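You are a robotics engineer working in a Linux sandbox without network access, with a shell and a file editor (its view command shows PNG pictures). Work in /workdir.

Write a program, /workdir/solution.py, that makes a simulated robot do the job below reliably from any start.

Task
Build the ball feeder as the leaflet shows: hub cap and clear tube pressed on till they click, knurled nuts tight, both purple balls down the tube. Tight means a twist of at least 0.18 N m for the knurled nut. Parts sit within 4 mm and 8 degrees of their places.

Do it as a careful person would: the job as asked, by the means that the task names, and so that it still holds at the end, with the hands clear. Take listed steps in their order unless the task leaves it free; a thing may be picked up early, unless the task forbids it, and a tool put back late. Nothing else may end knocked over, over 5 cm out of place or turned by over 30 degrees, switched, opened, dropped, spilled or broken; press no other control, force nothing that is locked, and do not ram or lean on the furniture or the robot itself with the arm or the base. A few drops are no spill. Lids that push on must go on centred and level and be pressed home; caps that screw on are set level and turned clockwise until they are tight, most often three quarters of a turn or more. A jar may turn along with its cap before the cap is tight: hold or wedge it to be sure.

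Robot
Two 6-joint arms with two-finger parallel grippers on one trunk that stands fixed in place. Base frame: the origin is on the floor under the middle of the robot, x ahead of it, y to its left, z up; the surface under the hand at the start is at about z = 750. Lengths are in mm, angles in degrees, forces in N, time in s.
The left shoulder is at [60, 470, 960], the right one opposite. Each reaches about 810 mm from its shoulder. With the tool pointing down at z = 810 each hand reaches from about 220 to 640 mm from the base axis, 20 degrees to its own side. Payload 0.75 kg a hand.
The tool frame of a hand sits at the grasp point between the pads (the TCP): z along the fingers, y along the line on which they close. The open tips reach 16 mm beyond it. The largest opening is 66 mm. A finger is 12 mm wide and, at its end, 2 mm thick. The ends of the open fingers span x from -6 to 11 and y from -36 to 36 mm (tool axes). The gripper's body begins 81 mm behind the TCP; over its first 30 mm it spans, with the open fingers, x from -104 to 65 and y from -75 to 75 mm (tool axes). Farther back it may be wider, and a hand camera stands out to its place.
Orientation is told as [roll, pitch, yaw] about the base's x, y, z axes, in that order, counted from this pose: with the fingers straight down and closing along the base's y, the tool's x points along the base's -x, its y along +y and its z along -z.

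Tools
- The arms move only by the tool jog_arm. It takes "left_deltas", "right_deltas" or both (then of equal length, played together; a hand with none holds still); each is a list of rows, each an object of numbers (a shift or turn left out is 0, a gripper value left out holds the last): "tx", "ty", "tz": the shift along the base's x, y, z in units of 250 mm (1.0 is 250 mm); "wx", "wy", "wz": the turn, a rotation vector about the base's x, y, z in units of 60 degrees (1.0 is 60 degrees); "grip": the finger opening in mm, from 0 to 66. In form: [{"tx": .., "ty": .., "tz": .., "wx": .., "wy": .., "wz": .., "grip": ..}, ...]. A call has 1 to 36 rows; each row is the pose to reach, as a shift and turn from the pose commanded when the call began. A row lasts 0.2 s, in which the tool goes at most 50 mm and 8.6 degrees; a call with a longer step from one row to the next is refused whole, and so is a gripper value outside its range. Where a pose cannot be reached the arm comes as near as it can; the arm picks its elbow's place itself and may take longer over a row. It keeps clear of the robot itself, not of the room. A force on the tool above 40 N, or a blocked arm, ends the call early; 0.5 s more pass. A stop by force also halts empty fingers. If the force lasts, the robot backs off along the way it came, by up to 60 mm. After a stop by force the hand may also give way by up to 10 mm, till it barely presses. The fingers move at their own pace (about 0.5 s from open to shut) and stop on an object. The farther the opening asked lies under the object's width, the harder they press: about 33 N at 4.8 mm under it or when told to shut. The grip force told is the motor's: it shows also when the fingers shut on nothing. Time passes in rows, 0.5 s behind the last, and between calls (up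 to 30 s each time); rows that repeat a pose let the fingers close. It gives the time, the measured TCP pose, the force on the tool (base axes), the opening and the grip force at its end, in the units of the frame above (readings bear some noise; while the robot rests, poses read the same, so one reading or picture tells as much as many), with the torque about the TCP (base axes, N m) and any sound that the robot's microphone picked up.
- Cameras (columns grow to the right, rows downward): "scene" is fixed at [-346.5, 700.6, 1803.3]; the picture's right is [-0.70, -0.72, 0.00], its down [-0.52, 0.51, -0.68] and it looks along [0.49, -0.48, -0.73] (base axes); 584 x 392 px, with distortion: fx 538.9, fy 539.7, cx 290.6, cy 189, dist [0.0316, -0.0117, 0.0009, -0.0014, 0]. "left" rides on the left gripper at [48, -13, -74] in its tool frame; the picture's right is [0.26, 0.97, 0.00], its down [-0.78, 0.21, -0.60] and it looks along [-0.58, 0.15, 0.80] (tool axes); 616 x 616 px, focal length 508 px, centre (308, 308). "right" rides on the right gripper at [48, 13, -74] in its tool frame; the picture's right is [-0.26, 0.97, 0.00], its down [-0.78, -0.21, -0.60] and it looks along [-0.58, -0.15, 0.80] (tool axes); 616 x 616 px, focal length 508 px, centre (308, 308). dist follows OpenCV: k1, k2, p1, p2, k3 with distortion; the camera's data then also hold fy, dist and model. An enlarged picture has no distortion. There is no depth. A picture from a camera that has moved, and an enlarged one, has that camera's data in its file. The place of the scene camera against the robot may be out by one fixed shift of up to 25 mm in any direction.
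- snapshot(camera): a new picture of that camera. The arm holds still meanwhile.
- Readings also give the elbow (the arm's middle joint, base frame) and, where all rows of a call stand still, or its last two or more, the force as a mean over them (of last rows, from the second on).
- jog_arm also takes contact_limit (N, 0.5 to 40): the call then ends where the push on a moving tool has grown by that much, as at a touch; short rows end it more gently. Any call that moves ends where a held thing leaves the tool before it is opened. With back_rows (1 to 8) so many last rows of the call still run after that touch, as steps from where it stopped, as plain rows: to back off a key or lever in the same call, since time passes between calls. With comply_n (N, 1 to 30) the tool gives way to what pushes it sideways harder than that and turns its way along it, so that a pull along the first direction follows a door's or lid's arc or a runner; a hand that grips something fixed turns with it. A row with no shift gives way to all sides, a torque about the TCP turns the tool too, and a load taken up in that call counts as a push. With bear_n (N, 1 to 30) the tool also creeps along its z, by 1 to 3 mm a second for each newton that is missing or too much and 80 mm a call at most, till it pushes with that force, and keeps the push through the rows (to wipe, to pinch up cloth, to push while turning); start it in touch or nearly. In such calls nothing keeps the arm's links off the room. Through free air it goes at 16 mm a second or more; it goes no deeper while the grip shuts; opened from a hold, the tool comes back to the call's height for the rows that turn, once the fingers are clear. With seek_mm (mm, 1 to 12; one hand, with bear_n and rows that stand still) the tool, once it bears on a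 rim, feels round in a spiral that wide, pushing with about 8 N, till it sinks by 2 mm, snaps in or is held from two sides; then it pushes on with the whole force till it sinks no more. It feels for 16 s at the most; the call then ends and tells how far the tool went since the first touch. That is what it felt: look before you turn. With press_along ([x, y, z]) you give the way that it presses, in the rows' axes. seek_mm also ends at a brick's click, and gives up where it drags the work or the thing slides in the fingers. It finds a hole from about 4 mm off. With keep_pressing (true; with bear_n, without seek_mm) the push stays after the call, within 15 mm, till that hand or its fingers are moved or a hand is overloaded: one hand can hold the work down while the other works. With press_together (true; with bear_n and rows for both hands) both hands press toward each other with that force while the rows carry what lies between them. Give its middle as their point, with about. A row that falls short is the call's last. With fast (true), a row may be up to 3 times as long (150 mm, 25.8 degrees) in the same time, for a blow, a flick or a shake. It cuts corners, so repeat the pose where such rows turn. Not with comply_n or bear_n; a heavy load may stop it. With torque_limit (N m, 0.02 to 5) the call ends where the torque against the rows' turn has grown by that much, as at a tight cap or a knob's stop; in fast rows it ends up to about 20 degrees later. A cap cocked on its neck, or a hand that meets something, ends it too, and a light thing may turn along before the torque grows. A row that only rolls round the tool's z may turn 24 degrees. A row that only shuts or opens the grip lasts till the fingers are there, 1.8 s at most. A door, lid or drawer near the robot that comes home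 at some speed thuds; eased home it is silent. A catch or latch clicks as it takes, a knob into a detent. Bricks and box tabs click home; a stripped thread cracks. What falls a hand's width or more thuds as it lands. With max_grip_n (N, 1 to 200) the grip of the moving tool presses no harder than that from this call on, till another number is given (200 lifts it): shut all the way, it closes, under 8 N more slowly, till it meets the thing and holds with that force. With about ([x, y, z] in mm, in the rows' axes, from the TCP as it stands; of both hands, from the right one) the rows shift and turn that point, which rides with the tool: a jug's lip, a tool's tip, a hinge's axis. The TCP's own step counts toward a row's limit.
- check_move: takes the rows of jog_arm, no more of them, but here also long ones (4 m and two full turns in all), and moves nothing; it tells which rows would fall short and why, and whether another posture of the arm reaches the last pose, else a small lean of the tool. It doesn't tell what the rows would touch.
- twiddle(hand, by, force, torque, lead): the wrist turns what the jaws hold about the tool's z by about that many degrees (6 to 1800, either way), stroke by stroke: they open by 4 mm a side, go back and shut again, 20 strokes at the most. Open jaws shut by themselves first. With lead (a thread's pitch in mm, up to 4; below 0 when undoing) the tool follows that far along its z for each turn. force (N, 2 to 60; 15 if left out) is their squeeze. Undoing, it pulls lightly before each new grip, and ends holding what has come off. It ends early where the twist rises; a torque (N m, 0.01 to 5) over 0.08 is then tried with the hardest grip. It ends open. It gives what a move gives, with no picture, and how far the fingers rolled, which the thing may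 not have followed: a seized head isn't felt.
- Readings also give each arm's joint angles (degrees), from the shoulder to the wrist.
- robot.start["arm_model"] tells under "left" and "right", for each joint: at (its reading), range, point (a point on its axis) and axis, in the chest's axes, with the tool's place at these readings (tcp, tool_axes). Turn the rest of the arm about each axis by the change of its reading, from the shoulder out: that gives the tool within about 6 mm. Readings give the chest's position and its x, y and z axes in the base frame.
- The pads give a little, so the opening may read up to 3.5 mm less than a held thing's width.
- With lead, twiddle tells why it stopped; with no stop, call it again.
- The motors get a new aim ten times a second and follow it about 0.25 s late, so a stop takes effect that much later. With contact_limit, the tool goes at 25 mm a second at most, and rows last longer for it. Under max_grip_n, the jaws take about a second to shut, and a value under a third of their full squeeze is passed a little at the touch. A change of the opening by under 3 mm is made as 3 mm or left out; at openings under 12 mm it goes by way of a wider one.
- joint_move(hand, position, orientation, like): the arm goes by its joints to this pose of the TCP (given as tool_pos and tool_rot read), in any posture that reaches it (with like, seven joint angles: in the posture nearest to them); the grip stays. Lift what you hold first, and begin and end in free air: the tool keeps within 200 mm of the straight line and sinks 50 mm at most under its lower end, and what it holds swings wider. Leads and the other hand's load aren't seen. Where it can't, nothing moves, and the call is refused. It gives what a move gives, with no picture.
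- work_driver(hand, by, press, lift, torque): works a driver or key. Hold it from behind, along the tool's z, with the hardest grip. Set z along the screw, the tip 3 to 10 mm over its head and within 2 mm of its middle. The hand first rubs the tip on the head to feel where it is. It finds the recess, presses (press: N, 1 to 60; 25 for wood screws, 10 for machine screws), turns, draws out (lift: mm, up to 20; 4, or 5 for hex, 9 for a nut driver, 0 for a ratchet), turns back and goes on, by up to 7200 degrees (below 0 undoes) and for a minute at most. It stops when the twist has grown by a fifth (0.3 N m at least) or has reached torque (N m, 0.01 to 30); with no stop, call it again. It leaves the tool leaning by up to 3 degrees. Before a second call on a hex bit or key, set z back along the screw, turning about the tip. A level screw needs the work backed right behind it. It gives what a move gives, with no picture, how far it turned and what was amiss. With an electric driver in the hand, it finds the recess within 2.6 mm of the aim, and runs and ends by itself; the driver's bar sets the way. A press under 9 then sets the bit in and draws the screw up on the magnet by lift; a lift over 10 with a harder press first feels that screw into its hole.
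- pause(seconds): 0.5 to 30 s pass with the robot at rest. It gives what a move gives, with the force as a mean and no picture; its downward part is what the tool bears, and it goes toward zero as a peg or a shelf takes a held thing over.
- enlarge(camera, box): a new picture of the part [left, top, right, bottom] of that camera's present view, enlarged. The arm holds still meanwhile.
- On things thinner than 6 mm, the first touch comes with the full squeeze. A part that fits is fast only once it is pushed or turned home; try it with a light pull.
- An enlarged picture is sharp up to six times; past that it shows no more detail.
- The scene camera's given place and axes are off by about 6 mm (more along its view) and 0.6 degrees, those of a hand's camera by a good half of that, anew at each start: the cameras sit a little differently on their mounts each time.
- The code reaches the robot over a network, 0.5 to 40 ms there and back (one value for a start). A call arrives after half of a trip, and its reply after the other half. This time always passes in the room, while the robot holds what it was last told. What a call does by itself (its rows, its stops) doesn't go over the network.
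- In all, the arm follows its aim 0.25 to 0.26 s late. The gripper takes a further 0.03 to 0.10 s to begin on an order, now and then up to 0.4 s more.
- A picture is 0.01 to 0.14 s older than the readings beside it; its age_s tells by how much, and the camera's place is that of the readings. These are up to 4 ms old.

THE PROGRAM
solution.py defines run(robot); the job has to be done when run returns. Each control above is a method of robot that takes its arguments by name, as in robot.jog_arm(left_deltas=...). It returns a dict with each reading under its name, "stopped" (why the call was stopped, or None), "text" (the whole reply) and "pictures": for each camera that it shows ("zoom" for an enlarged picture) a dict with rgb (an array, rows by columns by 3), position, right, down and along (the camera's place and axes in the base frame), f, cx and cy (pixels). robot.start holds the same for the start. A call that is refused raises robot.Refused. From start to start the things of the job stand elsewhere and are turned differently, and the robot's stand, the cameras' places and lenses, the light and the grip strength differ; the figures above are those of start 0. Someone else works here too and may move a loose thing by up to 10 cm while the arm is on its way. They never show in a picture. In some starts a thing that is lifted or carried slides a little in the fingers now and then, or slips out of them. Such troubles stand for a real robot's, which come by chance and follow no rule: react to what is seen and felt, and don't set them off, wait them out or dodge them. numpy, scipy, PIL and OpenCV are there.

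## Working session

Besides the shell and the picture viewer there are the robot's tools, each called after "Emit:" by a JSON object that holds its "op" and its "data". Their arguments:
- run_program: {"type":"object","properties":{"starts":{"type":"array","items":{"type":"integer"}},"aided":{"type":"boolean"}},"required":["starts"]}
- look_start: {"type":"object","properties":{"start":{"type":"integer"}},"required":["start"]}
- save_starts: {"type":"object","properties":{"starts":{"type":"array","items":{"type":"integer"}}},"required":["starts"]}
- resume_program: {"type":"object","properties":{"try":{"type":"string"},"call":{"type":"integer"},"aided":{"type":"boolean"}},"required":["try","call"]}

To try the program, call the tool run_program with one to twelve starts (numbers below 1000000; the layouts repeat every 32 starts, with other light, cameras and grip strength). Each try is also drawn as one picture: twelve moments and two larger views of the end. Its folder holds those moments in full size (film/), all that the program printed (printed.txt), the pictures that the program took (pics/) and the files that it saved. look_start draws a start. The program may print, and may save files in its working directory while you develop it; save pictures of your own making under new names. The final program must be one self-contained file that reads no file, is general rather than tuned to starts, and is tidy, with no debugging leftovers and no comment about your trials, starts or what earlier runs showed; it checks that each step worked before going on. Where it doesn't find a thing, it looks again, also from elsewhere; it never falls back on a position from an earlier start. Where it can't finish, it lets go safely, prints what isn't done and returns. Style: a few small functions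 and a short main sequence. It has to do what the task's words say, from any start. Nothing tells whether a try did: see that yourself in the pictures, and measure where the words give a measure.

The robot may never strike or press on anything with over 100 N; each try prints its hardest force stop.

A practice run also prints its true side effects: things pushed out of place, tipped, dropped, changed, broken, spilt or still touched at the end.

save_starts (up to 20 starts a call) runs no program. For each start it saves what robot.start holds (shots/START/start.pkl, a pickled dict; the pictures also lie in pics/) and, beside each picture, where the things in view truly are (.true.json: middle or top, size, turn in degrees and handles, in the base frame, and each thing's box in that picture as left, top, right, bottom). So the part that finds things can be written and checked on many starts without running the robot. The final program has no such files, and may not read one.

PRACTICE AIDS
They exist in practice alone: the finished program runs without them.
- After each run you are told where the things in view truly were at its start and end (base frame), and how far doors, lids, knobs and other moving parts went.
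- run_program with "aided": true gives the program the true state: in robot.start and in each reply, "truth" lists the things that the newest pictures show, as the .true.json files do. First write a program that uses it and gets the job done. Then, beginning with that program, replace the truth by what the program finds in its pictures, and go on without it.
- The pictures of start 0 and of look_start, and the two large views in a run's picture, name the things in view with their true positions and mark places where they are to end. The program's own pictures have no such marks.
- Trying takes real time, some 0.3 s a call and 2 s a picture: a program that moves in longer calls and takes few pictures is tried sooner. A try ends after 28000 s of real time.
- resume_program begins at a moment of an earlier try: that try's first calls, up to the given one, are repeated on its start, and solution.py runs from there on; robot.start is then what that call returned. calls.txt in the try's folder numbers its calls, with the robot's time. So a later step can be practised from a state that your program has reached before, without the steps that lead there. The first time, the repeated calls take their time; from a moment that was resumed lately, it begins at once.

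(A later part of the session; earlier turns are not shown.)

```bash
cd /workdir; cat src/e_bench.py src/f_plan.py
```

```text
# ---------------------------------------------------------------- the bench

SIGHT_LINE = unit(np.array([-.38, 0, .95]))
# For the left arm (mirrored for the right): the point looked at, its distance, yaw and tilt.
BASE_VIEWS = [((-20, 0, 20), 290, -70, -10), ((-30, 20, 20), 290, 5, 10)]
MAT_VIEWS = [((-150, 40, 0), 330, -50, -18), ((-20, 190, 0), 330, -10, 0),
             ((-165, 170, 0), 330, -40, -22), ((-150, 320, 0), 330, 30, -15),
             ((-30, 360, 0), 330, -20, -10)]


class Part:
    """One part of the kit, and its seat on the part that takes it (its host; None is the base).

    The entry is how far above its seat the part first meets something.
    """

    def __init__(self, name, host, seat, entry):
        self.name, self.kind, self.host, self.seat, self.entry = name, KINDS[name], host, seat, entry
        self.T, self.hold, self.mounted = None, None, False


def kit():
    """The parts in the leaflet's order."""
    servo = Part("servo", None, pose((0, 10, 18), (0, 0, -90)), 25.5)
    bridge = Part("bridge", None, pose((32, 0, 56), (0, 0, 90)), 43)
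    tube = Part("tube", bridge, pose((0, 0, 28)), 7)
    return [servo, Part("chute", None, pose((-22, -37.1, 18), (0, 0, -90)), 3),
            Part("shelf", None, pose((32, 0, 51), (0, 0, 90)), 48),
            Part("wheel", servo, pose((10, 0, 39)), 37), Part("cap", servo, pose((10, 0, 69)), 7),
            bridge, *[Part("nut", None, pose((*post, 90)), 9) for post in POSTS],
            tube, *[Part("ball", tube, pose((0, 0, 51.5)), 0) for _ in range(2)]]


class Bench:
    """What is known of the work place, and looking and moving about in it."""

    def __init__(self, robot):
        self.robot, self.arms = robot, [Arm(robot, "left"), Arm(robot, "right")]
        self.base, self.parts = np.eye(4), kit()

    def things(self, but=()):
        """The shape and pose of all that stands on the bench."""
        return [(BASE, self.base), (FITTINGS, np.eye(4))] + [
            (p.kind.shape, p.T) for p in self.parts if p.T is not None and p not in but]

    def seat(self, part):
        return (part.host.T if part.host else self.base) @ part.seat

    def clearance(self, points, but=(), reach=30.):
        """How near the points come to the bench or to anything on it."""
        on_mat = ((points[:, :2] > MAT[0] - 2) & (points[:, :2] < MAT[1] + 2)).all(1)
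        reach = min(reach, (points[:, 2] - np.where(on_mat, 0, TABLE_LEVEL)).min())
        low, high = points.min(0), points.max(0)
        for shape, T in self.things(but):
            middle = carry(T, shape.middle)
            if norm(middle - np.clip(middle, low, high)) < shape.radius + reach:
                reach = shape.distance(carry(inv(T), points), reach)
        return reach

    def load(self, arm):
        """Points on the hand and on what it holds, in the tool frame."""
        points = [PALM_SKIN, hand_skin(arm.gap)[::4]]
        if arm.held:
            points.append(carry(arm.held.hold, arm.held.kind.skin))
        return np.vstack(points)

    def travel(self, arm, goal, grip=None):
        """Goes to the joint angles in an arc that is high enough, with the other arm out of the way."""
        for other in self.arms:
            if other is not arm:
                self.park(other)
        self.arc(arm, goal, grip)

    def arc(self, arm, goal, grip=None):
        load, ends, options = self.load(arm), np.array([arm.angles, goal]), []
        heights = arm.tool(ends)[:, 2, 3]
        levers = np.radians(norm(forward(ends)[:, :2, 3], axis=1))
        for level in (0, 70, 100, 130, 170, 210, 250, 300):
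            tops = ends - np.outer(np.maximum(level - heights, 0) / levers, np.eye(6)[1])
            gaps = [self.clearance(carry(T, load)) for T in arm.tool(between(tops, 2.5))]
            options.append((min(gaps), -level, tops))
            if min(gaps) > 25:
                break
        tops = max(options, key=lambda option: option[:2])[2]
        arm.follow(between([ends[0], *tops, ends[1]]), grip=grip)

    def park(self, arm):
        goal = np.array([-8 * arm.sign, 5, 85, 0, 90, 0])
        if np.abs(arm.angles - goal).max() > 5:
            self.arc(arm, goal)

    def aim(self, arm, point, distance, yaw, tilt, lowest=0):
        """Joint angles from which the camera sees the point well, turned about as wished."""
        wishes = [(abs(a) / 30 + abs(b - tilt) / 10, hand_pose(yaw + a, b))
                  for a in range(-180, 180, 15) for b in np.r_[tilt, -40:51:10]]
        costs, poses = map(np.array, zip(*wishes))
        poses[:, :3, 3] = point - poses[:, :3, :3] @ (arm.mount[:3, 3] * (1, 0, 1) + distance * SIGHT_LINE)
        angles, load = arm.joints(poses), self.load(arm)
        costs = costs + strain(angles) + np.where(poses[:, 2, 3] < lowest, np.inf, 0)
        for i in np.argsort(costs)[:np.isfinite(costs).sum()]:
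            if self.clearance(carry(poses[i], load)) > 22:
                return angles[i]
        return None

    def look(self, arm, box=None):
        """Takes a picture and lets its grid lines refine the arm's calibration."""
        view = arm.picture(box)
        fix = fix_camera(view, view.grid_lines(), view.T, (2, .5))
        say("   look", fix and offset(fix[0], view.T))
        if fix:
            arm.add_fix(view.angles, *fix)
            arm.place(view)
        return view

    def anchor(self, arm, view, reach):
        """Fixes a camera that is far off: the grid gives all but whole steps, the base gives those."""
        lines = view.grid_lines()
        fix = len(lines[0]) > 400 and fix_camera(view, lines, rough_camera(view, lines), (10, 2))
        if not fix:
            return False
        steps, scores = np.arange(-reach, reach + 1, GRID), []
        shifts = [pose((x, y, 0)) for x in steps for y in steps]
        for shift in shifts:
            view.T = shift @ fix[0]
            total, count = view.contrast(SLAB, np.eye(4), "wood", np.zeros((1, 3)), band=4)
            scores.append(total[0] / (count + 150))
        best = np.argsort(scores)[::-1]
        if scores[best[0]] < .35 or scores[best[0]] < 1.15 * scores[best[1]]:
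            return False
        arm.add_fix(view.angles, shifts[best[0]] @ fix[0], fix[1])
        return True

    def calibrate(self, arm):
        """Finds the base from high up, then views it from several sides."""
        views = []
        for x, y, yaw in ((300, 130, -20), (340, 40, -30), (270, 200, -15), (380, 120, -40), (300, 0, 0)):
            T = pose((x, y * arm.sign, 1060) - arm.shoulder) @ hand_pose(yaw * arm.sign)
            self.travel(arm, backward(T), OPEN)
            views.append(arm.picture())
            if self.anchor(arm, views[-1], 220):
                break
        else:
            raise Trouble("the feeder's base was not found")
        for point, distance, yaw, tilt in BASE_VIEWS:
            point = np.multiply(point, (1, arm.sign, 1))
            self.travel(arm, self.aim(arm, point, distance, yaw * arm.sign, tilt, 150))
            views.append(arm.picture())
            self.anchor(arm, views[-1], 40)
        views += self.sweep(arm)
        if not arm.learn_mount(views[:4]) and not arm.learn_mount(views[4:]):
            raise Trouble("the %s camera does not show its fingers" % arm.side)
        for view in views:
            arm.place(view)
        return views

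    def sweep(self, arm, turn=0):
        """Views of this arm's half of the mat."""
        views = []
        for point, distance, yaw, tilt in MAT_VIEWS:
            point = np.multiply(point, (1, arm.sign, 1))
            goal = self.aim(arm, point, distance, (yaw + turn) * arm.sign, tilt, 150)
            if goal is not None:
                self.travel(arm, goal, OPEN)
                views.append(self.look(arm))
        return views

    def nearest_arm(self, point):
        return min(self.arms, key=lambda arm: norm(arm.calibration[12:14] - point[:2]))

    def view_round(self, arm, point, distance, turns, tilt=0):
        """Views of the point from several sides."""
        x, y = point[:2] - arm.calibration[12:14]
        views = []
        for turn in turns:
            goal = self.aim(arm, point, distance, np.degrees(np.arctan2(y, x)) + turn, tilt, 70)
            if goal is not None:
                self.travel(arm, goal, OPEN)
                views.append(self.look(arm))
        return views

    def follow_base(self, views):
        """Fits the base, which may have slid, and takes along what is mounted on it."""
        T, met = fit(views, BASE, self.base, (3, 3, .01, .01, .01, 2), (3, 2, 1.5, 1, .7, .5), self.things()[1:])
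        say("   base", offset(T, np.eye(4)), "met %.2f" % met)
        if met > .4:
            for part in self.parts:
                if part.mounted:
                    part.T = T @ inv(self.base) @ part.T
            self.base = T
        return met > .4


# ---------------------------------------------------------------- choosing grips

APPROACH = 70
HAND_CORNERS = np.vstack([PALM_SKIN[ConvexHull(PALM_SKIN).vertices], FINGER_TIP])
PUT_DOWN_COST = 4


def reach_costs(arm, tools, lift):
    """How awkward the tool poses are for the arm, with the way to them from behind and from above."""
    stages = (tools, tools @ pose((0, 0, -APPROACH)), above(tools, lift))
    tilt, roll = 180 - lean(tools), np.abs(tools[..., 2, 1])
    return np.max([strain(arm.joints(T)) for T in stages], 0) + (tilt / 45) ** 2 + (roll / .15) ** 2


def finger_room(bench, part, T, tool, gap):
    """How much room the hand has round the part at the pose T."""
    palm = carry(tool, PALM_SKIN)
    return min(bench.clearance(carry(tool, hand_skin(gap)), [part], 8),
               bench.clearance(palm, [part], 24) / 3, part.kind.shape.distance(carry(inv(T), palm), 16) / 2)


def crowding(room):
    return 6 * (1 - min(room, 8) / 8) ** 2 if room > .8 else np.inf


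class Station:
    """A place of a part, and for each arm, like pose and grip what it costs to hold the part there."""

    def __init__(self, bench, part, T, lift=40, rest=False):
        self.bench, self.part, self.T, self.rest, self.checked = bench, part, T, rest, set()
        self.poses = T @ part.kind.symmetry
        self.tools = self.poses[:, None] @ part.kind.grips
        lowest = (self.tools[..., 2, :3] @ HAND_CORNERS.T).min(-1) + self.tools[..., 2, 3]
        usable = (np.abs(self.tools[..., 2, 1]) < .21) & (self.tools[..., 2, 2] < -.15)
        usable &= lowest > floor_under(T[:3, 3]) + .8
        self.costs = np.full((2,) + usable.shape, np.inf)
        if usable.any():
            for costs, arm in zip(self.costs, bench.arms):
                costs[usable] = reach_costs(arm, self.tools[usable], lift)

    def check(self, side, grip):
        """Adds the cost of crowding to the best like pose. True if it was added before."""
        like = self.costs[side, :, grip].argmin()
        if (like, grip) in self.checked:
            return True
        gap = self.part.kind.widths[grip] + 7
        room = finger_room(self.bench, self.part, self.T, self.tools[like, grip], gap)
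        self.costs[:, like, grip] += crowding(room)
        self.checked.add((like, grip))
        return False


def rest_stations(bench, part):
    """Free places on the mat where the part can be put down to be gripped anew."""
    kind, others, stations = part.kind, bench.things([part]), []
    obstacles = np.vstack([carry(T, shape.skin(15)) for shape, T in others[:1] + others[2:]]
                          + [FITTINGS.skin(25)])[:, :2]
    middle = (bench.arms[0].calibration[13] + bench.arms[1].calibration[13]) / 2
    spots = np.array([(x, y) for x in range(-150, 41, 10) for y in range(-300, 301, 10)], float)
    room = norm(spots[:, None] - obstacles, axis=2).min(1)
    worth = np.minimum(room, kind.shape.radius + 40) - .1 * np.abs(spots[:, 1] - middle)
    for _ in range(10):
        spot = spots[worth.argmax()]
        worth[norm(spots - spot, axis=1) < 45] = -np.inf
        for posture in kind.stands:
            for yaw in range(0, 360 // len(kind.symmetry) if posture[2, 2] > .99 else 360, 20):
                T = resting(kind.shape, spin(yaw) @ posture, spot)
                points = carry(T, kind.skin)
                if floor_under(points + (-8, 0, 0)).min() == 0 and bench.clearance(
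                        points + (0, 0, 12), [part], 12) > 11 and norm(
                        points[::5, None, :2] - obstacles, axis=2).min() > 12:
                    stations.append(Station(bench, part, T, rest=True))
    return stations


def cheapest_route(stations):
    """The cost and the carries (from, to, arm, grip) that bring a part from the first to the last."""
    grip_costs = stations[0].part.kind.grip_costs
    costs = np.array([station.costs.min(1) for station in stations])
    while True:
        to_go, rounds = np.r_[np.full(len(stations) - 1, np.inf), 0], []
        for _ in range(4 if len(stations) > 2 else 1):
            arrive = costs + to_go[:, None, None]
            arrive[0] = np.inf
            total = (costs + arrive.min(0) + grip_costs).reshape(len(stations), -1)
            rounds.append((total.argmin(1), arrive.argmin(0)))
            to_go = np.r_[total.min(1)[:-1] + PUT_DOWN_COST, 0]
        if not np.isfinite(to_go[0]):
            return np.inf, []
        route, here = [], 0
        for choices, targets in rounds[::-1]:
            side, grip = divmod(choices[here], len(grip_costs))
            route.append((here, targets[side, grip], side, grip))
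            here = targets[side, grip]
            if here == len(stations) - 1:
                break
        fresh = [k for a, b, side, grip in route for k in (a, b) if not stations[k].check(side, grip)]
        if not fresh:
            return to_go[0] - PUT_DOWN_COST, [(stations[a], stations[b], *way) for a, b, *way in route]
        for k in fresh:
            costs[k] = stations[k].costs.min(1)


def levelled(kind, T):
    """The like pose of a round part whose y axis is level."""
    if kind.name == "ball":
        return pose(carry(T, kind.shape.middle) - kind.shape.middle)
    return T @ spin(np.degrees(np.arctan2(T[2, 1], T[2, 0]))) if kind.round else T


def plan(bench, part):
    """The next carry: the arm, the part's pose, the grip, and a place to rest it or None for its seat."""
    here = Station(bench, part, levelled(part.kind, part.T))
    seat = Station(bench, part, bench.seat(part), part.entry + 30)
    cost, route = cheapest_route([here, seat])
    if cost > PUT_DOWN_COST + 3:
        cost, route = cheapest_route([here, *rest_stations(bench, part), seat])
    if not route:
        raise Trouble("no way to carry the " + part.name)
    _, target, side, grip = route[0]
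    say("plan", part.name, "cost %.1f" % cost, [(bench.arms[s].side, divmod(int(g), 72)[0], "tilts", [round(float(180 - lean(k.tools[k.costs[s, :, g].argmin(), g]))) for k in (a, b)], b.T[:3, 3].round()) for a, b, s, g in route])
    return bench.arms[side], here.poses[here.costs[side, :, grip].argmin()], grip, target.T if target.rest else None
```

```bash
cd /workdir; cat src/g_handle.py src/h_mount.py; cat dev/hook.py dev/build.py dev/off.py
```

```text
# ---------------------------------------------------------------- finding, picking and placing

FOUND = .4
FINE = (1.5, 1, .7, .5, .4)


def nearest_like(kind, T, wish):
    """The like pose of T that is turned most as the wish is."""
    likes = T @ kind.symmetry
    T = likes[(likes[:, :3, :3] * wish[:3, :3]).sum((1, 2)).argmax()]
    return T @ spin(offset(inv(T) @ wish, np.eye(4))[5]) if kind.round else T


def search(bench, views, parts):
    """Gives those of the parts a pose that the views show."""
    for kind in KINDS.values():
        wanted = [part for part in parts if part.kind is kind]
        finds = Search(views, kind, bench.things(wanted)).finds() if wanted else []
        say("search", kind.name, *["%.2f %s %.0f |" % (s, T[:3, 3].round(1), lean(T)) for s, T in finds]) if wanted else 0
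        for part, (score, T) in zip(wanted, finds):
            if score > FOUND:
                part.T = T


def survey(bench, views=()):
    """Looks all over the bench, from new sides each time, till no loose part is missing."""
    for turn in (0, -50, 45):
        missing = [part for part in bench.parts if part.T is None and not part.mounted]
        if missing:
            views = views or [view for arm in bench.arms for view in bench.sweep(arm, turn)]
            search(bench, views, missing)
            views = ()


def inspect(bench, part, arm):
    """Takes a close look where the part was seen last; it is missing if it is not near there."""
    views = bench.view_round(arm, carry(part.T, part.kind.shape.middle), 200 + part.kind.shape.radius, (-40, 35))
    part.T = None
    search(bench, views, [part])
    return part.T is not None


def track(bench, part, views):
    """Refines the pose of a loose part. Trouble if it is not where it was."""
    kind, others = part.kind, bench.things([part])
    score, T = polish(views, kind, part.T, others, (2, 2, .3, .5, .5, 3))
    if score < FOUND and kind.name == "tube":
        score, T = polish(views, kind, climb(views, kind, part.T, others), others, (2, 2, .3, .5, .5, 3))
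    say("   track %.2f" % score, offset(T, part.T))
    if score < .75 * FOUND:
        raise Trouble("the %s is not where it was" % part.name)
    part.T = T


def opening(bench, part, tool, width):
    """The widest opening of the fingers that leaves them room round the part."""
    gaps = [min(width + margin, OPEN) for margin in (20, 15, 11, 8)]
    return max(gaps, key=lambda gap: min(finger_room(bench, part, part.T, tool, gap), (gap - width) / 2.5))


def line_up(arm, goal, points, tolerance, tries=8):
    """Nudges the tool till the points that ride with it are over their places, and low enough."""
    for _ in range(tries):
        errors = carry(goal, points) - carry(arm.tool(), points)
        say("   line_up %.2f" % norm(errors[:, :2], axis=1).max(), errors.mean(0), offset(goal, arm.tool())[3:])
        if norm(errors[:, :2], axis=1).max() < tolerance and errors[:, 2].mean() > -2:
            break
        step = offset(goal, arm.tool())
        step[2] = min(.7 * step[2], 0)
        arm.nudge(.8 * step)


def pick(bench, arm, part, grip):
    """Grips the part and lifts it."""
    hold, width = inv(part.kind.grips[grip]), part.kind.widths[grip]

    def tool(back=0):
        return part.T @ inv(hold) @ pose((0, 0, -back))

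    bench.travel(arm, arm.joints(tool(APPROACH)), OPEN)
    views = [bench.look(arm)]
    track(bench, part, views)
    arm.straight(tool(30), pace=14)
    views.append(bench.look(arm))
    track(bench, part, views)
    gap = opening(bench, part, tool(), width)
    arm.straight(tool(14), grip=gap)
    arm.straight(above(tool(), 1), pace=6)
    line_up(arm, tool(), [PAD], 1.2, 5)
    before = inv(arm.tool()) @ part.T
    arm.grip(0, 2)
    say("   closed", arm.gap, arm.reply[arm.side + "_grasp_force"], "moved", offset(before @ inv(part.T) @ arm.tool(), np.eye(4)))
    if not width - 4.5 < arm.gap < width + 2:
        arm.grip(gap)
        arm.straight(tool(APPROACH))
        raise Trouble("the grip missed the " + part.name)
    part.hold = part.grasp = squared(moved(before, offset(inv(arm.tool()) @ part.T, before) / 2), hold)
    arm.held, part.T = part, None
    arm.straight(above(arm.tool(), 45))


def squared(hold, wish):
    """The hold once the fingers have centred the part and turned it square to their pads."""
    step = offset(hold @ inv(wish) @ pose(PAD), pose(PAD)) * (1, 0, 1, 0, 1, 0)
    return moved(pose(PAD), step) @ pose(-PAD) @ wish


def check_hold(arm, view):
    """Measures how the part lies in the fingers."""
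    part, placed = arm.held, view.T
    view.T = inv(arm.tool(view.angles)) @ placed
    score, part.hold = polish([view], part.kind, part.grasp, (), (.6, .15, .6, .2, 1.5, .2), (2,) + FINE, PAD)
    view.T = placed
    say("   hold %.2f" % score, offset(part.hold @ inv(part.grasp) @ pose(PAD), pose(PAD)), "gap", arm.gap)


def best_way(bench, arm, goal, lift):
    """The like pose of the goal that suits the hand best as it holds the part."""
    part = arm.held
    likes = goal @ part.kind.symmetry
    tools = likes @ inv(part.hold)
    costs = np.where(tools[:, 2, 2] < 0, reach_costs(arm, tools, lift), np.inf)
    costs[costs > costs.min() + 6] = np.inf
    for i in np.flatnonzero(np.isfinite(costs)):
        costs[i] += crowding(max(1, finger_room(bench, part, likes[i], tools[i], arm.gap + 9)))
    if not np.isfinite(costs.min()):
        raise Trouble("the %s cannot be brought there as it is held" % part.name)
    return part.kind.symmetry[costs.argmin()]


def let_go(bench, arm):
    """Opens the fingers as far as there is room, and backs away."""
    arm.relax()
    part, tool = arm.held, arm.tool()
    part.T, arm.held = tool @ part.hold, None
    arm.grip(opening(bench, part, tool, arm.gap + 1.5), 2)
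    arm.straight(tool @ pose((0, 0, -15)), above(tool @ pose((0, 0, -45)), 25))


def lower_to(arm, goal, excess=9):
    """Lowers the tool till it is down at the goal or has been led that far past what stops it."""
    for _ in range(6):
        height = arm.tool()[2, 3] - goal[2, 3]
        say("   lower", offset(arm.tool(), goal)[:3], "led %.1f" % (arm.tool()[2, 3] - arm.tool(arm.aimed)[2, 3]), arm.force)
        spare = excess - (arm.tool()[2, 3] - arm.tool(arm.aimed)[2, 3])
        if height < 1 or spare < 1:
            break
        arm.lower(min(height + 2.5, spare + 12 * (height > 12)))
    return arm.tool()[2, 3] - goal[2, 3]


def put_down(bench, arm, place):
    """Stands the part on the mat."""
    part = arm.held
    place = place @ best_way(bench, arm, place, 40)
    bench.travel(arm, arm.joints(above(place, 40) @ inv(part.hold)))
    check_hold(arm, bench.look(arm))
    arm.straight(above(place, 12) @ inv(part.hold))
    arm.aimed = arm.angles
    lower_to(arm, place @ inv(part.hold), 6)
    let_go(bench, arm)


def fetch(bench, part):
    """Gets the part into a hand that can bring it to its seat, by way of rests on the mat if need be."""
    for _ in range(4):
        if not inspect(bench, part, bench.nearest_arm(part.T[:3, 3])):
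            raise Trouble("the %s was not found" % part.name)
        arm, part.T, grip, rest = plan(bench, part)
        pick(bench, arm, part, grip)
        if rest is None:
            return arm
        put_down(bench, arm, rest)
    raise Trouble("no grip brings the %s to its seat" % part.name)


# ---------------------------------------------------------------- mounting

SPIRAL = [(0, 0)] * 2 + [(.55 * k ** .5 * np.cos(2.4 * k), .55 * k ** .5 * np.sin(2.4 * k)) for k in range(1, 13)]


def feel_in(arm, goal, points):
    """Slides the part about on what stops it till it sinks below the goal."""
    for x, y in SPIRAL:
        for _ in range(2):
            errors = carry(goal, points) - carry(arm.tool(), points) + (x, y, 0)
            say("   feel", np.round((x, y), 1), errors.mean(0), arm.force)
            if errors[:, 2].mean() > 0:
                return True
            arm.nudge(np.r_[errors.mean(0)[:2], 0, 0, 0, offset(goal, arm.tool())[5]])
    return False


def insert(bench, arm, part):
    """Lines the part up over its seat and lowers it as far as it slides."""
    way = best_way(bench, arm, bench.seat(part), part.entry + 30)

    def tool(height):
        return above(bench.seat(part) @ way, height) @ inv(part.hold)

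    bench.travel(arm, arm.joints(tool(part.entry + 30)))
    for attempt in range(3):
        check_hold(arm, bench.look(arm))
        arm.straight(tool(part.entry + 13), pace=7)
        check_hold(arm, bench.look(arm))
        arm.straight(tool(part.entry + 6), pace=5)
        points = carry(part.hold @ inv(way), [(x, 0, 0) for x in (-1, 1)] * (part.kind.shape.high * (not part.kind.round)))
        line_up(arm, tool(part.entry + 4), points, .5)
        arm.aimed = arm.angles
        inside = part.entry - min(part.entry / 2, 2.5)
        if part.name == "ball" or lower_to(arm, tool(inside - 1)) < 1 or feel_in(arm, tool(inside), points):
            say("   left %.1f" % lower_to(arm, tool(0)))
            return
        arm.straight(tool(part.entry + 25), trust=0)
    raise Trouble("the %s does not go in" % part.name)


def press(arm, point):
    """Presses down on the point harder and harder, till something clicks."""
    for force in (8, 14, 20, 26, 31, 33):
        if "snap" in arm.reply["text"]:
            break
        arm.push(point, .8 * (arm.force * (.5, .5, 1) - (0, 0, force)))
        say("   push", force, arm.tool()[:3, 3], arm.force)


def review(bench, arm, part):
    """Looks at the work from two sides and measures where the part sits."""
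    views = bench.view_round(arm, bench.seat(part)[:3, 3] * (.5, .5, .7), 230, (30, -35))
    seat, part.T = bench.seat(part), None
    bench.follow_base(views)
    score, T = polish(views, part.kind, bench.seat(part), bench.things(), (1, 1, 2, 2, 2, 2))
    say("   review %.2f" % score, offset(T, bench.seat(part)))
    part.T, part.mounted = nearest_like(part.kind, T, bench.seat(part)), True
    if part.name == "ball": part.T = None


def stroke_plan(bench, part):
    """The arm and the tool poses, in clockwise order, that turn the nut farthest in one stroke."""
    yaws, options = np.arange(360, -360, -5), []
    for arm in bench.arms:
        for tilt in range(0, 56, 5):
            tools = np.array([pose(carry(part.T, (0, 0, 10))) @ hand_pose(yaw, tilt) @ pose(-PAD) for yaw in yaws])
            good = strain(arm.joints(tools)) < .9
            good[good] = [finger_room(bench, part, part.T, T, 40) > 1.5 for T in tools[good]]
            good[1:] &= np.abs(np.diff(arm.joints(tools), axis=0)).max(1) < 30
            for run in np.split(np.arange(len(yaws)), np.flatnonzero(~good)):
                if len(run) > 8:
                    options.append((min(len(run), 49) - tilt / 5, arm, tools[run[1:]][max(0, len(run) - 50) // 2:][:49]))
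    return max(options, key=lambda option: option[0])[1:]


def tighten(bench, part):
    arm, tools = stroke_plan(bench, part)
    say("stroke", arm.side, len(tools) * 5 - 5, "tilt", 180 - lean(tools[0]))
    bench.travel(arm, arm.joints(tools[0] @ pose((0, 0, -50))), 42)
    bench.look(arm)
    arm.straight(tools[0] @ pose((0, 0, -12)))
    arm.straight(above(tools[0], 1), pace=5)
    for k in range(12):
        line_up(arm, tools[0], [PAD], 1, 3)
        arm.grip(0, 1, max_grip_n=200)
        say("   gripped", arm.gap, arm.force, arm.torque)
        try:
            arm.follow(arm.joints(tools), torque_limit=.3)
        except Trouble as trouble:
            say("   stop", trouble)
        say("   turned", carry(inv(part.T) @ arm.tool(), PAD), arm.force, arm.torque, "%.2f" % (arm.torque @ arm.tool()[:3, 2]))
        arm.relax()
        arm.grip(42)
        view = bench.look(arm)
        score, T = polish([view], part.kind, part.T, bench.things([part]), (.3, .3, 3, .3, .3, 1))
        say("   nut %.2f" % score, T[:3, 3])
        tools = pose((0, 0, T[2, 3] - part.T[2, 3])) @ tools
        part.T = above(part.T, T[2, 3] - part.T[2, 3])
        now = np.argmin([norm(offset(U, arm.tool())[3:]) for U in tools])
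        arm.follow(arm.joints(tools[now::-1]))
    arm.straight(tools[0] @ pose((0, 0, -50)))


def mount(bench, part):
    say("=====", part.name)
    arm = fetch(bench, part)
    insert(bench, arm, part)
    if part.name in ("cap", "tube"):
        press(arm, bench.seat(part)[:3, 3])
    let_go(bench, arm)
    review(bench, arm, part)
    if part.name == "nut":
        say("=====", "tighten")
        tighten(bench, part)
        review(bench, arm, part)


def run(robot):
    bench = Bench(robot)
    say("bench", bench)
    views = [view for arm in bench.arms for view in bench.calibrate(arm)]
    bench.follow_base(views)
    survey(bench, views)
    for part in bench.parts:
        mount(bench, part)


# ================= development hook (not part of the final program)
import pickle as _pk, time as _tm, traceback as _tb, os as _os
np.set_printoptions(precision=2, suppress=True, linewidth=220)
_LOG = open('log.txt', 'w'); _REC = dict(views=[], calls=[], notes=[]); _N = [0, 0.]
_B = [None]; _TRUTH = {}
def say(*a):
    if str(a[0]) == 'bench': _B[0] = a[1]; return
    print('%4d %6.1f' % tuple(_N), *a, file=_LOG, flush=True)
    if str(a[0]) == '=====': _REC.setdefault('states', []).append((_N[0], _state()))
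def _state():
    b = _B[0]
    return _pk.dumps(dict(base=b.base, parts=[(p.T, p.hold, p.mounted) for p in b.parts], arms=[{**{k: v for k, v in a.__dict__.items() if k not in ('robot', 'reply', 'held')}, 'held': b.parts.index(a.held) if a.held else None} for a in b.arms]))
class _Spy:
    def __init__(s, r): s._r = r; s.start = r.start; s.Refused = r.Refused
    def __getattr__(s, name):
        def call(**kw):
            _N[0] += 1
            r = getattr(s._r, name)(**kw); _N[1] = r.get('time_s', _N[1])
            _REC['calls'].append((_N[0], name, kw, {k: v for k, v in r.items() if k != 'pictures'}))
            extra = [l for l in r['text'].split('\n') if not l.startswith(('left', 'right', 'chest', 'time_s', 'taken', 'truth'))]
            if extra or r['stopped']: say('   ', name, {k: v for k, v in kw.items() if 'deltas' not in k}, '|', ' | '.join(extra))
            return r
        return call
_place = Arm.place
def _place2(arm, view):
    _place(arm, view)
    if not hasattr(view, 'rec'): view.rec = dict(n=_N[0], side=arm.side, f=view.f, centre=view.centre, given=view.given, angles=view.angles, gap=arm.gap); _REC['views'].append(view.rec)
    if _B[0]: view.rec.update(base=_B[0].base, parts=[(p.T, p.hold) for p in _B[0].parts], held=arm.held and _B[0].parts.index(arm.held))
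    view.rec.update(T=view.T, fingers=[T for s, T in view.fingers], tone=view.mat_tone, tool=arm.tool(view.angles))
Arm.place = _place2
_run = run
def run(robot):
    t0 = _tm.process_time()
    try: _run(_Spy(robot))
    except Exception: say(_tb.format_exc()); print(_tb.format_exc()[-500:])
    finally:
        say('cpu', _tm.process_time() - t0); _pk.dump(_REC, open('rec.pkl', 'wb'))
import sys,glob
# usage: build.py final | build.py [extra files...]
src=''.join(open(f).read() for f in sorted(glob.glob('/workdir/src/*.py')))
if sys.argv[1:]!=['final']:
    src+=''.join(open(f).read() for f in sys.argv[1:] if not f.startswith('+'))+open('/workdir/dev/hook.py').read()+''.join(open(f[1:]).read() for f in sys.argv[1:] if f.startswith('+'))
compile(src,'solution.py','exec'); open('/workdir/solution.py','w').write(src); print(len(src.split('\n')),'lines')
# offline helpers: load src and recorded views
import glob,pickle,sys,json,time,os,re
sys.path.insert(0,'/workdir/dev')
exec(''.join(open(f).read() for f in sorted(glob.glob('/workdir/src/*.py'))))
from PIL import Image,ImageDraw
np.set_printoptions(precision=2,suppress=True,linewidth=220)
def say(*a): print(*a)
def rundir(run,s): return '/workdir/runs/%03d_start%d'%(run,s)
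def load(run,s,pick=None):
    d=rundir(run,s); rec=pickle.load(open(d+'/rec.pkl','rb'))
    fs=[f for f in sorted(glob.glob(d+'/pics/*.png'),key=lambda f:int(os.path.basename(f).split('_')[0])) if not os.path.basename(f).startswith('000_')]
    out=[]
    for k,(r,f) in enumerate(zip(rec['views'],fs)):
        if pick and not pick(k,r): continue
        g=r['given']; v=View(dict(rgb=np.array(Image.open(f).convert('RGB')),f=r['f'],cx=r['centre'][0]+.5,cy=r['centre'][1]+.5,position=g[:3,3],right=g[:3,0],down=g[:3,1],along=g[:3,2]),r['tone'])
        v.T=r['T']; v.fingers=[(FINGERS[k],T) for k,T in zip((-1,1),r['fingers'])]; v.rec=r; v.file=f; v.angles=r['angles']; out.append(v)
    if run==10:
        g,X=pickle.load(open('/workdir/tmp/bund.pkl','rb')); S=(0,1,2,4,6,7,9,10,11,12,14,15)
        for v in out:
            side=v.rec['side']; x=X[S.index(s)*2+(side=='right')]; tool=pose(x[12:15],x[15:])@forward(v.angles+x[:6]); v.T=tool@pose(x[6:9],x[9:12])@rec[side][2]; v.tool=tool
            v.fingers=[(FINGERS[k],inv(v.T)@tool@pose((0,k*v.rec['gap']/2,0))) for k in(-1,1)]
    return rec,out
def draw(v,items,scale=1,crop=None):
    im=Image.fromarray(v.rgb).resize(tuple(int(x*scale) for x in v.size),Image.BICUBIC); d=ImageDraw.Draw(im)
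    for it in items:
        sh,T=it[:2]; col=it[2] if len(it)>2 else (255,0,255)
        uv=v.outline(sh,T)[1]
        for x,y in (uv+.5)*scale: d.point((x,y),fill=col); d.point((x+1,y),fill=col)
    if crop is not None:
        c=(v.project(np.array(crop[0],float))+.5)*scale; h=crop[1]*scale; im=im.crop((c[0]-h,c[1]-h,c[0]+h,c[1]+h))
    return im
def sheet(ims,cols,size,out='/workdir/tmp/a.png',labels=None):
    S=Image.new('RGB',(cols*size,-(-len(ims)//cols)*size))
    for i,a in enumerate(ims):
        a=a.resize((size,size),Image.LANCZOS)
        if labels: ImageDraw.Draw(a).text((3,3),str(labels[i]),fill=(255,255,0))
        S.paste(a,(i%cols*size,i//cols*size))
    S.save(out)
def plots(panels,cols,w=620,h=130,out='/workdir/tmp/a.png'):
    S=Image.new('RGB',(cols*w,-(-len(panels)//cols)*h),'white'); d=ImageDraw.Draw(S)
    for i,(name,series) in enumerate(panels):
        x0,y0=i%cols*w,i//cols*h; lo=min(np.min(s) for s in series); hi=max(np.max(s) for s in series)+1e-9
        d.rectangle((x0,y0,x0+w-1,y0+h-1),outline='grey'); d.text((x0+3,y0+2),'%s %.2f..%.2f'%(name,lo,hi),fill='black')
        for s,col in zip(series,('blue','red','green','orange')):
            P=[(x0+10+k*(w-20)/max(len(s)-1,1),y0+h-6-(v-lo)/(hi-lo)*(h-20)) for k,v in enumerate(s)]; d.line(P,fill=col)
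            if col=='red':
                for x,y in P: d.ellipse((x-1,y-1,x+1,y+1),fill=col)
    S.save(out)
def rd(r,side):
    T=pose(np.array(r[side+'_tool_pos'])-(60,470 if side=='left' else -470,960)); T[:3,:3]=Rotation.from_euler('xyz',r[side+'_tool_rot'],degrees=True).as_matrix(); return T@FINGERS_DOWN
def scene(v):
    r=v.rec; K=kit(); it=[(BASE,r['base'],(255,0,255))] if 'base' in r else []
    for k,(T,h) in enumerate(r.get('parts',[])):
        if r['held'] is not None and r['held']==k and T is None and h is not None: it.append((K[k].kind.shape,r['tool']@h,(255,0,0)))
        elif T is not None: it.append((K[k].kind.shape,T,(0,255,255)))
    return it
def show(run,s,ns,cols=3,size=616,box=None,over=True):
    rec,V=load(run,s,lambda k,r:r['n'] in ns); ims=[draw(v,scene(v) if over else [],1 if box is None else 2) for v in V]
    if box: ims=[im.crop([2*x for x in box]) for im in ims]
    sheet(ims,cols,size,labels=[v.rec['n'] for v in V])
```

```bash
cd /workdir; ls runs/014_start0 runs/014_start0/film start0/pics; grep -v "look\|line_up" runs/014_start0/log.txt | cut -c1-220 | head -150
```

```text
runs/014_start0:
calls.txt
film
film.png
log.txt
pics
printed.txt
rec.pkl
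solution.py

runs/014_start0/film:
00_0s.png
01_41s.png
02_77s.png
03_117s.png
04_165s.png
05_235s.png
06_293s.png
07_408s.png
08_568s.png
09_742s.png
10_829s.png
11_964s.png

start0/pics:
000_left.json
000_left.png
000_right.json
000_right.png
000_scene.json
000_scene.png
  34   46.3    base [ 0.14  0.18  0.01 -0.01  0.01  0.03] met 0.81
  34   46.3 search wheel 0.84 [ -3.9 311.2  -0. ] 0 |
  34   46.3 search servo 0.30 [-142.5  183.4   -0.4] 1 | 0.18 [  20.4 -354.1   12.5] 89 | 0.09 [  51.3 -425.8   -2.6] 1 |
  34   46.3 search chute 0.77 [-144.   -58.9    0.3] 0 |
  34   46.3 search shelf 0.90 [  35.  -220.     8.1] 0 | 0.12 [  50.9 -192.9   -7.2] 0 |
  34   46.3 search bridge 0.59 [ -53.  -345.9   -1.9] 1 |
  34   46.3 search cap 0.92 [ -31.6 -108.1   -0.2] 2 | 0.47 [-119.4  -56.4    3.6] 4 |
  34   46.3 search nut 0.86 [-131.5 -140.3    0.4] 3 | 0.84 [ -18.5 -212.5    0. ] 2 | 0.16 [ -33.3 -437.7  -17.2] 1 |
  34   46.3 search ball 0.92 [-163.8  258.7    1.1] 2 | 0.92 [-137.7   49.2    0. ] 2 |
  34   46.3 search tube 0.81 [-42.7 137.1  12.3] 91 | 0.39 [ 105.5 -381.3    0.2] 89 | 0.39 [-202.2 -378.8    7. ] 91 |
  56   92.4 search servo 0.60 [-142.5  183.1    0. ] 0 |
  56   92.4 ===== servo
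  61  103.9 search servo 0.55 [-142.5  183.1   -0.1] 0 | 0.30 [  67.2 -373.1   -6.9] 0 |
  61  103.9 plan servo cost 0.0 [('left', 1, 'tilts', [0, 0], array([ 0., 10., 18.]))]
  63  108.2    track 0.52 [ 0.29  0.12 -0.1   0.1  -0.19  0.68]
  65  109.9    track 0.54 [ 0.35 -0.22 -0.41 -0.14 -0.45 -0.24]
  69  114.6    closed 19.0 33.2 moved [ 0.18  0.08  0.1   0.02 -0.01  0.5 ]
  72  121.7    hold 0.44 [-0.04  0.   -0.7  -0.07  0.45  0.02] gap 19.0
  74  123.1    hold 0.32 [-0.02 -0.02 -0.76 -0.08  0.43  0.02] gap 19.0
  76  125.3    lower [-0.16 -0.08  8.26] led 0.0 [ 3.5 -3.1 -1.7]
  77  127.0    lower [-1.28  0.31  0.56] led 1.3 [-1.1  0.3  0.1]
  77  127.0    lower [-1.28  0.31 22.56] led 1.3 [-1.1  0.3  0.1]
  78  128.7    lower [-0.44 -0.14  4.07] led 2.5 [ 0.4 -0.6  1.4]
  79  130.1    lower [-0.46  0.24 -0.36] led 4.6 [ 1.  -0.1  9.1]
  79  130.1    left -0.4
  86  142.0    base [ 0.15  0.01  0.01 -0.01  0.01 -0.01] met 0.85
  86  142.0    review 0.18 [-0.32  0.03 -0.24  0.2   0.14 -0.1 ]
  86  142.0 ===== chute
  90  147.0 search chute 0.76 [-143.8  -58.7   -0.1] 1 |
  90  147.0 plan chute cost 1.2 [('left', 3, 'tilts', [5, 5], array([-22., -37.,  18.]))]
  92  149.4    track 0.71 [-0.16 -0.25 -0.02 -0.44  0.01  0.14]
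  94  151.3    track 0.72 [ 0.18  0.15 -0.37  0.02 -0.1   0.01]
  97  155.9    closed 25.9 33.2 moved [ 0.29  0.14  1.32 -0.11 -0.1   0.1 ]
 100  164.8    hold 0.58 [-0.22  0.05 -0.79  0.07 -0.18 -0.09] gap 25.9
 102  166.6    hold 0.61 [-0.23  0.23 -0.51  0.1  -0.78 -0.13] gap 25.9
 111  173.7    lower [ 0.67 -1.19 10.52] led 0.0 [-2.5  3.9  0. ]
 112  175.7    lower [-0.54 -0.61 -1.41] led -2.9 [-3.1  3.4  8.1]
 112  175.7    lower [-0.54 -0.61 -0.91] led -2.9 [-3.1  3.4  8.1]
 112  175.7    left -0.9
 119  188.3    base [ 0.02  0.05  0.   -0.02  0.01  0.02] met 0.76
 119  188.3    review 0.64 [ 0.18 -0.   -0.43  1.12  0.12  0.33]
 119  188.3 ===== shelf
 124  197.3 search shelf 0.92 [  35.1 -220.     8.1] 1 | 0.15 [  52.  -171.6   -8.3] 1 |
 124  197.3 plan shelf cost 4.1 [('right', 4, 'tilts', [10, 10], array([32.,  0., 51.]))]
 126  203.2    track 0.74 [ 0.15  0.07 -0.15  0.4  -0.06 -0.21]
 128  204.9    track 0.85 [ 0.03 -0.11 -0.06  0.21 -0.01 -0.07]
 131  209.5    closed 38.9 32.9 moved [ 1.22  0.54  0.6   0.05  0.21 -0.4 ]
 134  214.2    hold 0.64 [ 0.37 -0.07  0.41  0.03  0.5  -0.02] gap 38.9
 136  215.9    hold 0.65 [ 0.39 -0.07  0.41  0.03  0.5  -0.02] gap 38.9
 140  219.6    lower [-0.12  0.11  1.54] led 0.0 [ 6.4  6.9 -0.7]
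 141  220.9    lower [ 0.02  0.42 -0.72] led 1.8 [ 0.5 -1.  -1.4]
 141  220.9    lower [ 0.02  0.42 43.78] led 1.8 [ 0.5 -1.  -1.4]
 142  222.8    lower [ 0.24  0.34 29.87] led 7.1 [1.3 0.8 0.8]
 143  224.4    lower [ 0.33  0.07 16.96] led 8.1 [0.4 0.3 1.1]
 143  224.4    left 17.0
 150  237.6    base [ 0.1   0.1   0.01 -0.02  0.01  0.01] met 0.58
 150  237.6    review 0.87 [-0.54 -0.34  0.02  0.01  0.37 -0.15]
 150  237.6 ===== wheel
 155  246.5 search wheel 0.79 [ -3.9 311.1   0.3] 0 |
 155  246.5 plan wheel cost 0.0 [('left', 5, 'tilts', [0, 0], array([-0.,  0., 57.]))]
 157  249.6    track 0.73 [0.01 0.1  0.09 0.01 0.19 0.22]
 159  251.2    track 0.77 [ 0.05 -0.13 -0.24 -0.08  0.04 -0.01]
 162  255.3    closed 18.8 32.6 moved [0.4  0.68 0.59 0.11 0.11 0.1 ]
 165  260.7    hold 0.70 [-0.22  0.02  0.02 -0.08  0.07 -0.03] gap 18.8
 167  262.2    hold 0.69 [-0.22  0.03  0.03 -0.07  0.08 -0.  ] gap 18.8
 176  269.2    lower [-0.21 -0.6   8.24] led 0.0 [ 1.8 -1.4 -0.3]
 177  270.7    lower [ 0.37 -0.82 -1.24] led -0.5 [0.  0.6 1.3]
 177  270.7    lower [ 0.37 -0.82 32.26] led -0.5 [0.  0.6 1.3]
 178  272.6    lower [ 0.89 -0.06 11.36] led 0.1 [ 0.3 -0.3  1.1]
 179  274.0    lower [0.55 0.62 1.97] led -0.4 [ 0.1 -0.9  0.5]
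 180  275.1    lower [ 0.94  0.71 -0.05] led 2.1 [ 0.7 -0.9  8.2]
 180  275.1    left -0.1
 187  284.1    base [ 0.15 -0.01  0.01 -0.02  0.01  0.06] met 0.62
 187  284.1    review 0.81 [ 0.96  0.87  0.51  0.07 -0.23 -0.11]
 187  284.1 ===== cap
 192  293.4 search cap 0.93 [ -32.  -107.9    0.3] 0 |
 192  293.4 plan cap cost 1.6 [('left', 0, 'tilts', [5, 5], array([-0., -0., 87.]))]
 195  304.6    track 0.89 [ 0.15 -0.07  0.05  0.23 -0.04 -0.3 ]
 197  306.2    track 0.92 [0.02 0.1  0.02 0.24 0.05 0.79]
 202  311.8    closed 17.1 33.4 moved [-0.07  0.22  0.09 -0.   -0.1  -0.  ]
 205  321.4    hold 0.86 [-0.34  0.03 -0.1  -0.01 -0.33 -0.  ] gap 17.1
 207  323.2    hold 0.85 [-0.35  0.04 -0.11 -0.01 -0.37 -0.  ] gap 17.1
 213  328.6    lower [ 0.03 -0.02  7.51] led 0.0 [-1.7  1.3 -0.9]
 214  329.9    lower [ 0.89 -0.84  3.06] led 4.5 [0.4 0.3 2.4]
 215  331.1    lower [ 0.87 -0.85 -1.73] led 4.2 [ 0.1 -0.1  1.2]
 215  331.1    lower [ 0.87 -0.85  1.77] led 4.2 [ 0.1 -0.1  1.2]
 216  332.2    lower [ 1.65 -1.37  1.53] led 8.2 [-0.2  0.3  7.4]
 216  332.2    left 1.5
 217  333.3    push 8 [  4.9    0.57 105.84] [-0.2  1.1  9.9]
 218  334.6     jog_arm {} | heard: snap
 218  334.6    push 14 [  4.7    1.97 104.68] [-1.   2.7 10.1]
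 225  344.8    base [ 0.25 -0.06  0.01 -0.02  0.01  0.03] met 0.89
 225  344.8    review 0.85 [ 0.57 -0.07  0.28  0.3  -0.74 -0.2 ]
 225  344.8 ===== bridge
 230  353.2 search bridge 0.63 [ -50.6 -346.6   -4.2] 2 |
 230  353.2 plan bridge cost 4.5 [('right', 4, 'tilts', [16, 15], array([32., -0., 56.]))]
 232  356.7    track 0.72 [ 0.19 -0.88 -0.29  0.21  0.63  1.03]
 234  358.4    track 0.78 [ 0.01  0.2  -0.15  0.09  0.22 -0.09]
 237  362.5    closed 32.8 32.7 moved [ 0.4   0.25  0.51 -0.03  0.11  0.09]
 240  368.6    hold 0.64 [-0.09 -0.06 -0.74 -0.05  0.42  0.21] gap 32.8
 242  370.2    hold 0.66 [-0.08 -0.07 -0.82 -0.07  0.41  0.22] gap 32.8
 244  372.1    lower [0.22 0.09 8.98] led 0.0 [6.5 7.1 0.5]
 245  373.9    lower [-0.71 -0.95  0.51] led 0.5 [-3.3 -3.5 -1.9]
 245  373.9    lower [-0.71 -0.95 40.01] led 0.5 [-3.3 -3.5 -1.9]
 246  375.8    lower [-0.41 -0.55 25.07] led 6.1 [ 1.1 -0.2  1.2]
 247  377.3    lower [-0.76 -0.52 11.67] led 7.6 [0.  0.6 1.6]
 248  378.4    lower [-0.66 -0.7  10.28] led 7.6 [-0.4  0.9  0.8]
 249  379.6    lower [-0.77 -0.49  7.56] led 6.3 [-1.7 -1.7  1. ]
 250  380.7    lower [-0.74 -0.67  4.97] led 6.4 [-1.7  0.8  0.9]
 251  381.8    left 3.1
 258  395.1    base [ 0.09  0.07  0.   -0.02  0.01  0.02] met 0.62
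 258  395.1    review 0.73 [ 0.13  0.15  0.26  0.09 -0.1  -0.09]
 258  395.1 ===== nut
 262  400.3 search nut 0.85 [-131.4 -140.2    0.1] 4 |
 262  400.3 plan nut cost 0.6 [('left', 0, 'tilts', [1, 5], array([32., 62., 90.]))]
 265  408.1    track 0.82 [-0.03 -0.25  0.06  0.01  0.06 -0.18]
 267  409.8    track 0.88 [-0.11 -0.    0.11  0.05  0.11 -0.1 ]
 271  414.8    closed 24.5 33.0 moved [ 0.07 -0.07 -0.    0.1  -0.1  -0.  ]
 274  423.6    hold 0.73 [ 0.16 -0.01  0.39 -0.01  0.64 -0.  ] gap 24.5
 276  425.7    hold 0.77 [ 0.12 -0.05  0.58 -0.    0.67  0.  ] gap 24.5
 278  427.6    lower [0.15 0.09 9.33] led 0.0 [ 4.  -4.7 -1.2]
 279  429.3    lower [1.04 0.98 3.7 ] led 3.4 [ 0.6 -0.7  3.1]
 280  430.7    lower [ 0.33 -0.73 -1.42] led 3.9 [0.5 0.5 0.7]
 280  430.7    lower [ 0.33 -0.73  4.08] led 3.9 [0.5 0.5 0.7]
 281  431.8    lower [ 0.12 -0.24 -0.52] led 4.4 [-1.1  0.9  8.4]
 281  431.8    left -0.5
 288  442.8    base [ 0.24 -0.44  0.   -0.02  0.01 -0.11] met 0.82
 288  442.8    review 0.77 [ 0.47  0.11 -1.25 -0.74 -1.05 -0.11]
 288  442.8 ===== tighten
 288  442.8 stroke left 240 tilt 0.0
 294  456.7    gripped 24.8 [-1.1  1.4  2.1] [-0.04  0.01  0.  ]
 295  463.7    turned [-0.96 -0.07 10.51] [ 1.8 -2.8  0.2] [0.14 0.07 0.02] -0.02
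 298  465.7    nut 0.70 [31.81 63.03 90.9 ]
 302  475.3    gripped 24.6 [ 2.  -3.  -0.4] [0.09 0.07 0.  ]
 303  482.5    turned [0.82 2.51 4.  ] [ 4.3 -4.1 -4.5] [-0.13  0.08  0.04] -0.03
 306  484.5    nut 0.15 [32.88 61.68 91.41]
 308  492.7    gripped 24.3 [ 4.  -3.1  0.5] [ 0.1   0.11 -0.02]
 309  500.2    turned [3.89 4.54 5.22] [ 4.5 -4.  -6. ] [-0.14 -0.13  0.05] -0.06
 312  502.2    nut 0.10 [32.84 61.55 91.14]
 314  510.4    gripped 24.2 [ 1.5 -2.2 -0.2] [-0.07 -0.11 -0.03]
 315  518.3    turned [6.61 6.54 5.49] [ 4.6 -4.2 -6.4] [-0.2  -0.07  0.02] -0.02
 318  520.4    nut 0.00 [32.9  61.49 91.46]
 320  529.0    gripped 24.2 [ 4.  -4.   0.4] [ 0.11  0.1  -0.03]
 321  536.2    turned [ 7.24 10.11  5.  ] [ 7.5 -3.5 -4.4] [-0.07  0.04  0.02] -0.02
 324  538.2    nut 0.00 [33.04 61.48 90.9 ]
 327  547.1    gripped 20.4 [ 0.8 -2.1  0.1] [-0.05  0.02 -0.01]
 328  551.3     jog_arm {'torque_limit': 0.3} | stopped in row 17 (left hand): the held thing left the tool; the commanded pose is now the measured one
 328  551.3    stop the left arm was stopped: stopped in row 17 (left hand): the held thing left the tool; the commanded pose is now the measured one
 328  551.3    turned [ 2.38  1.29 13.14] [ 0.   0.4 -0.1] [-0.02 -0.08  0.02] -0.02
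 331  553.4    nut 0.00 [32.82 61.71 90.15]
```

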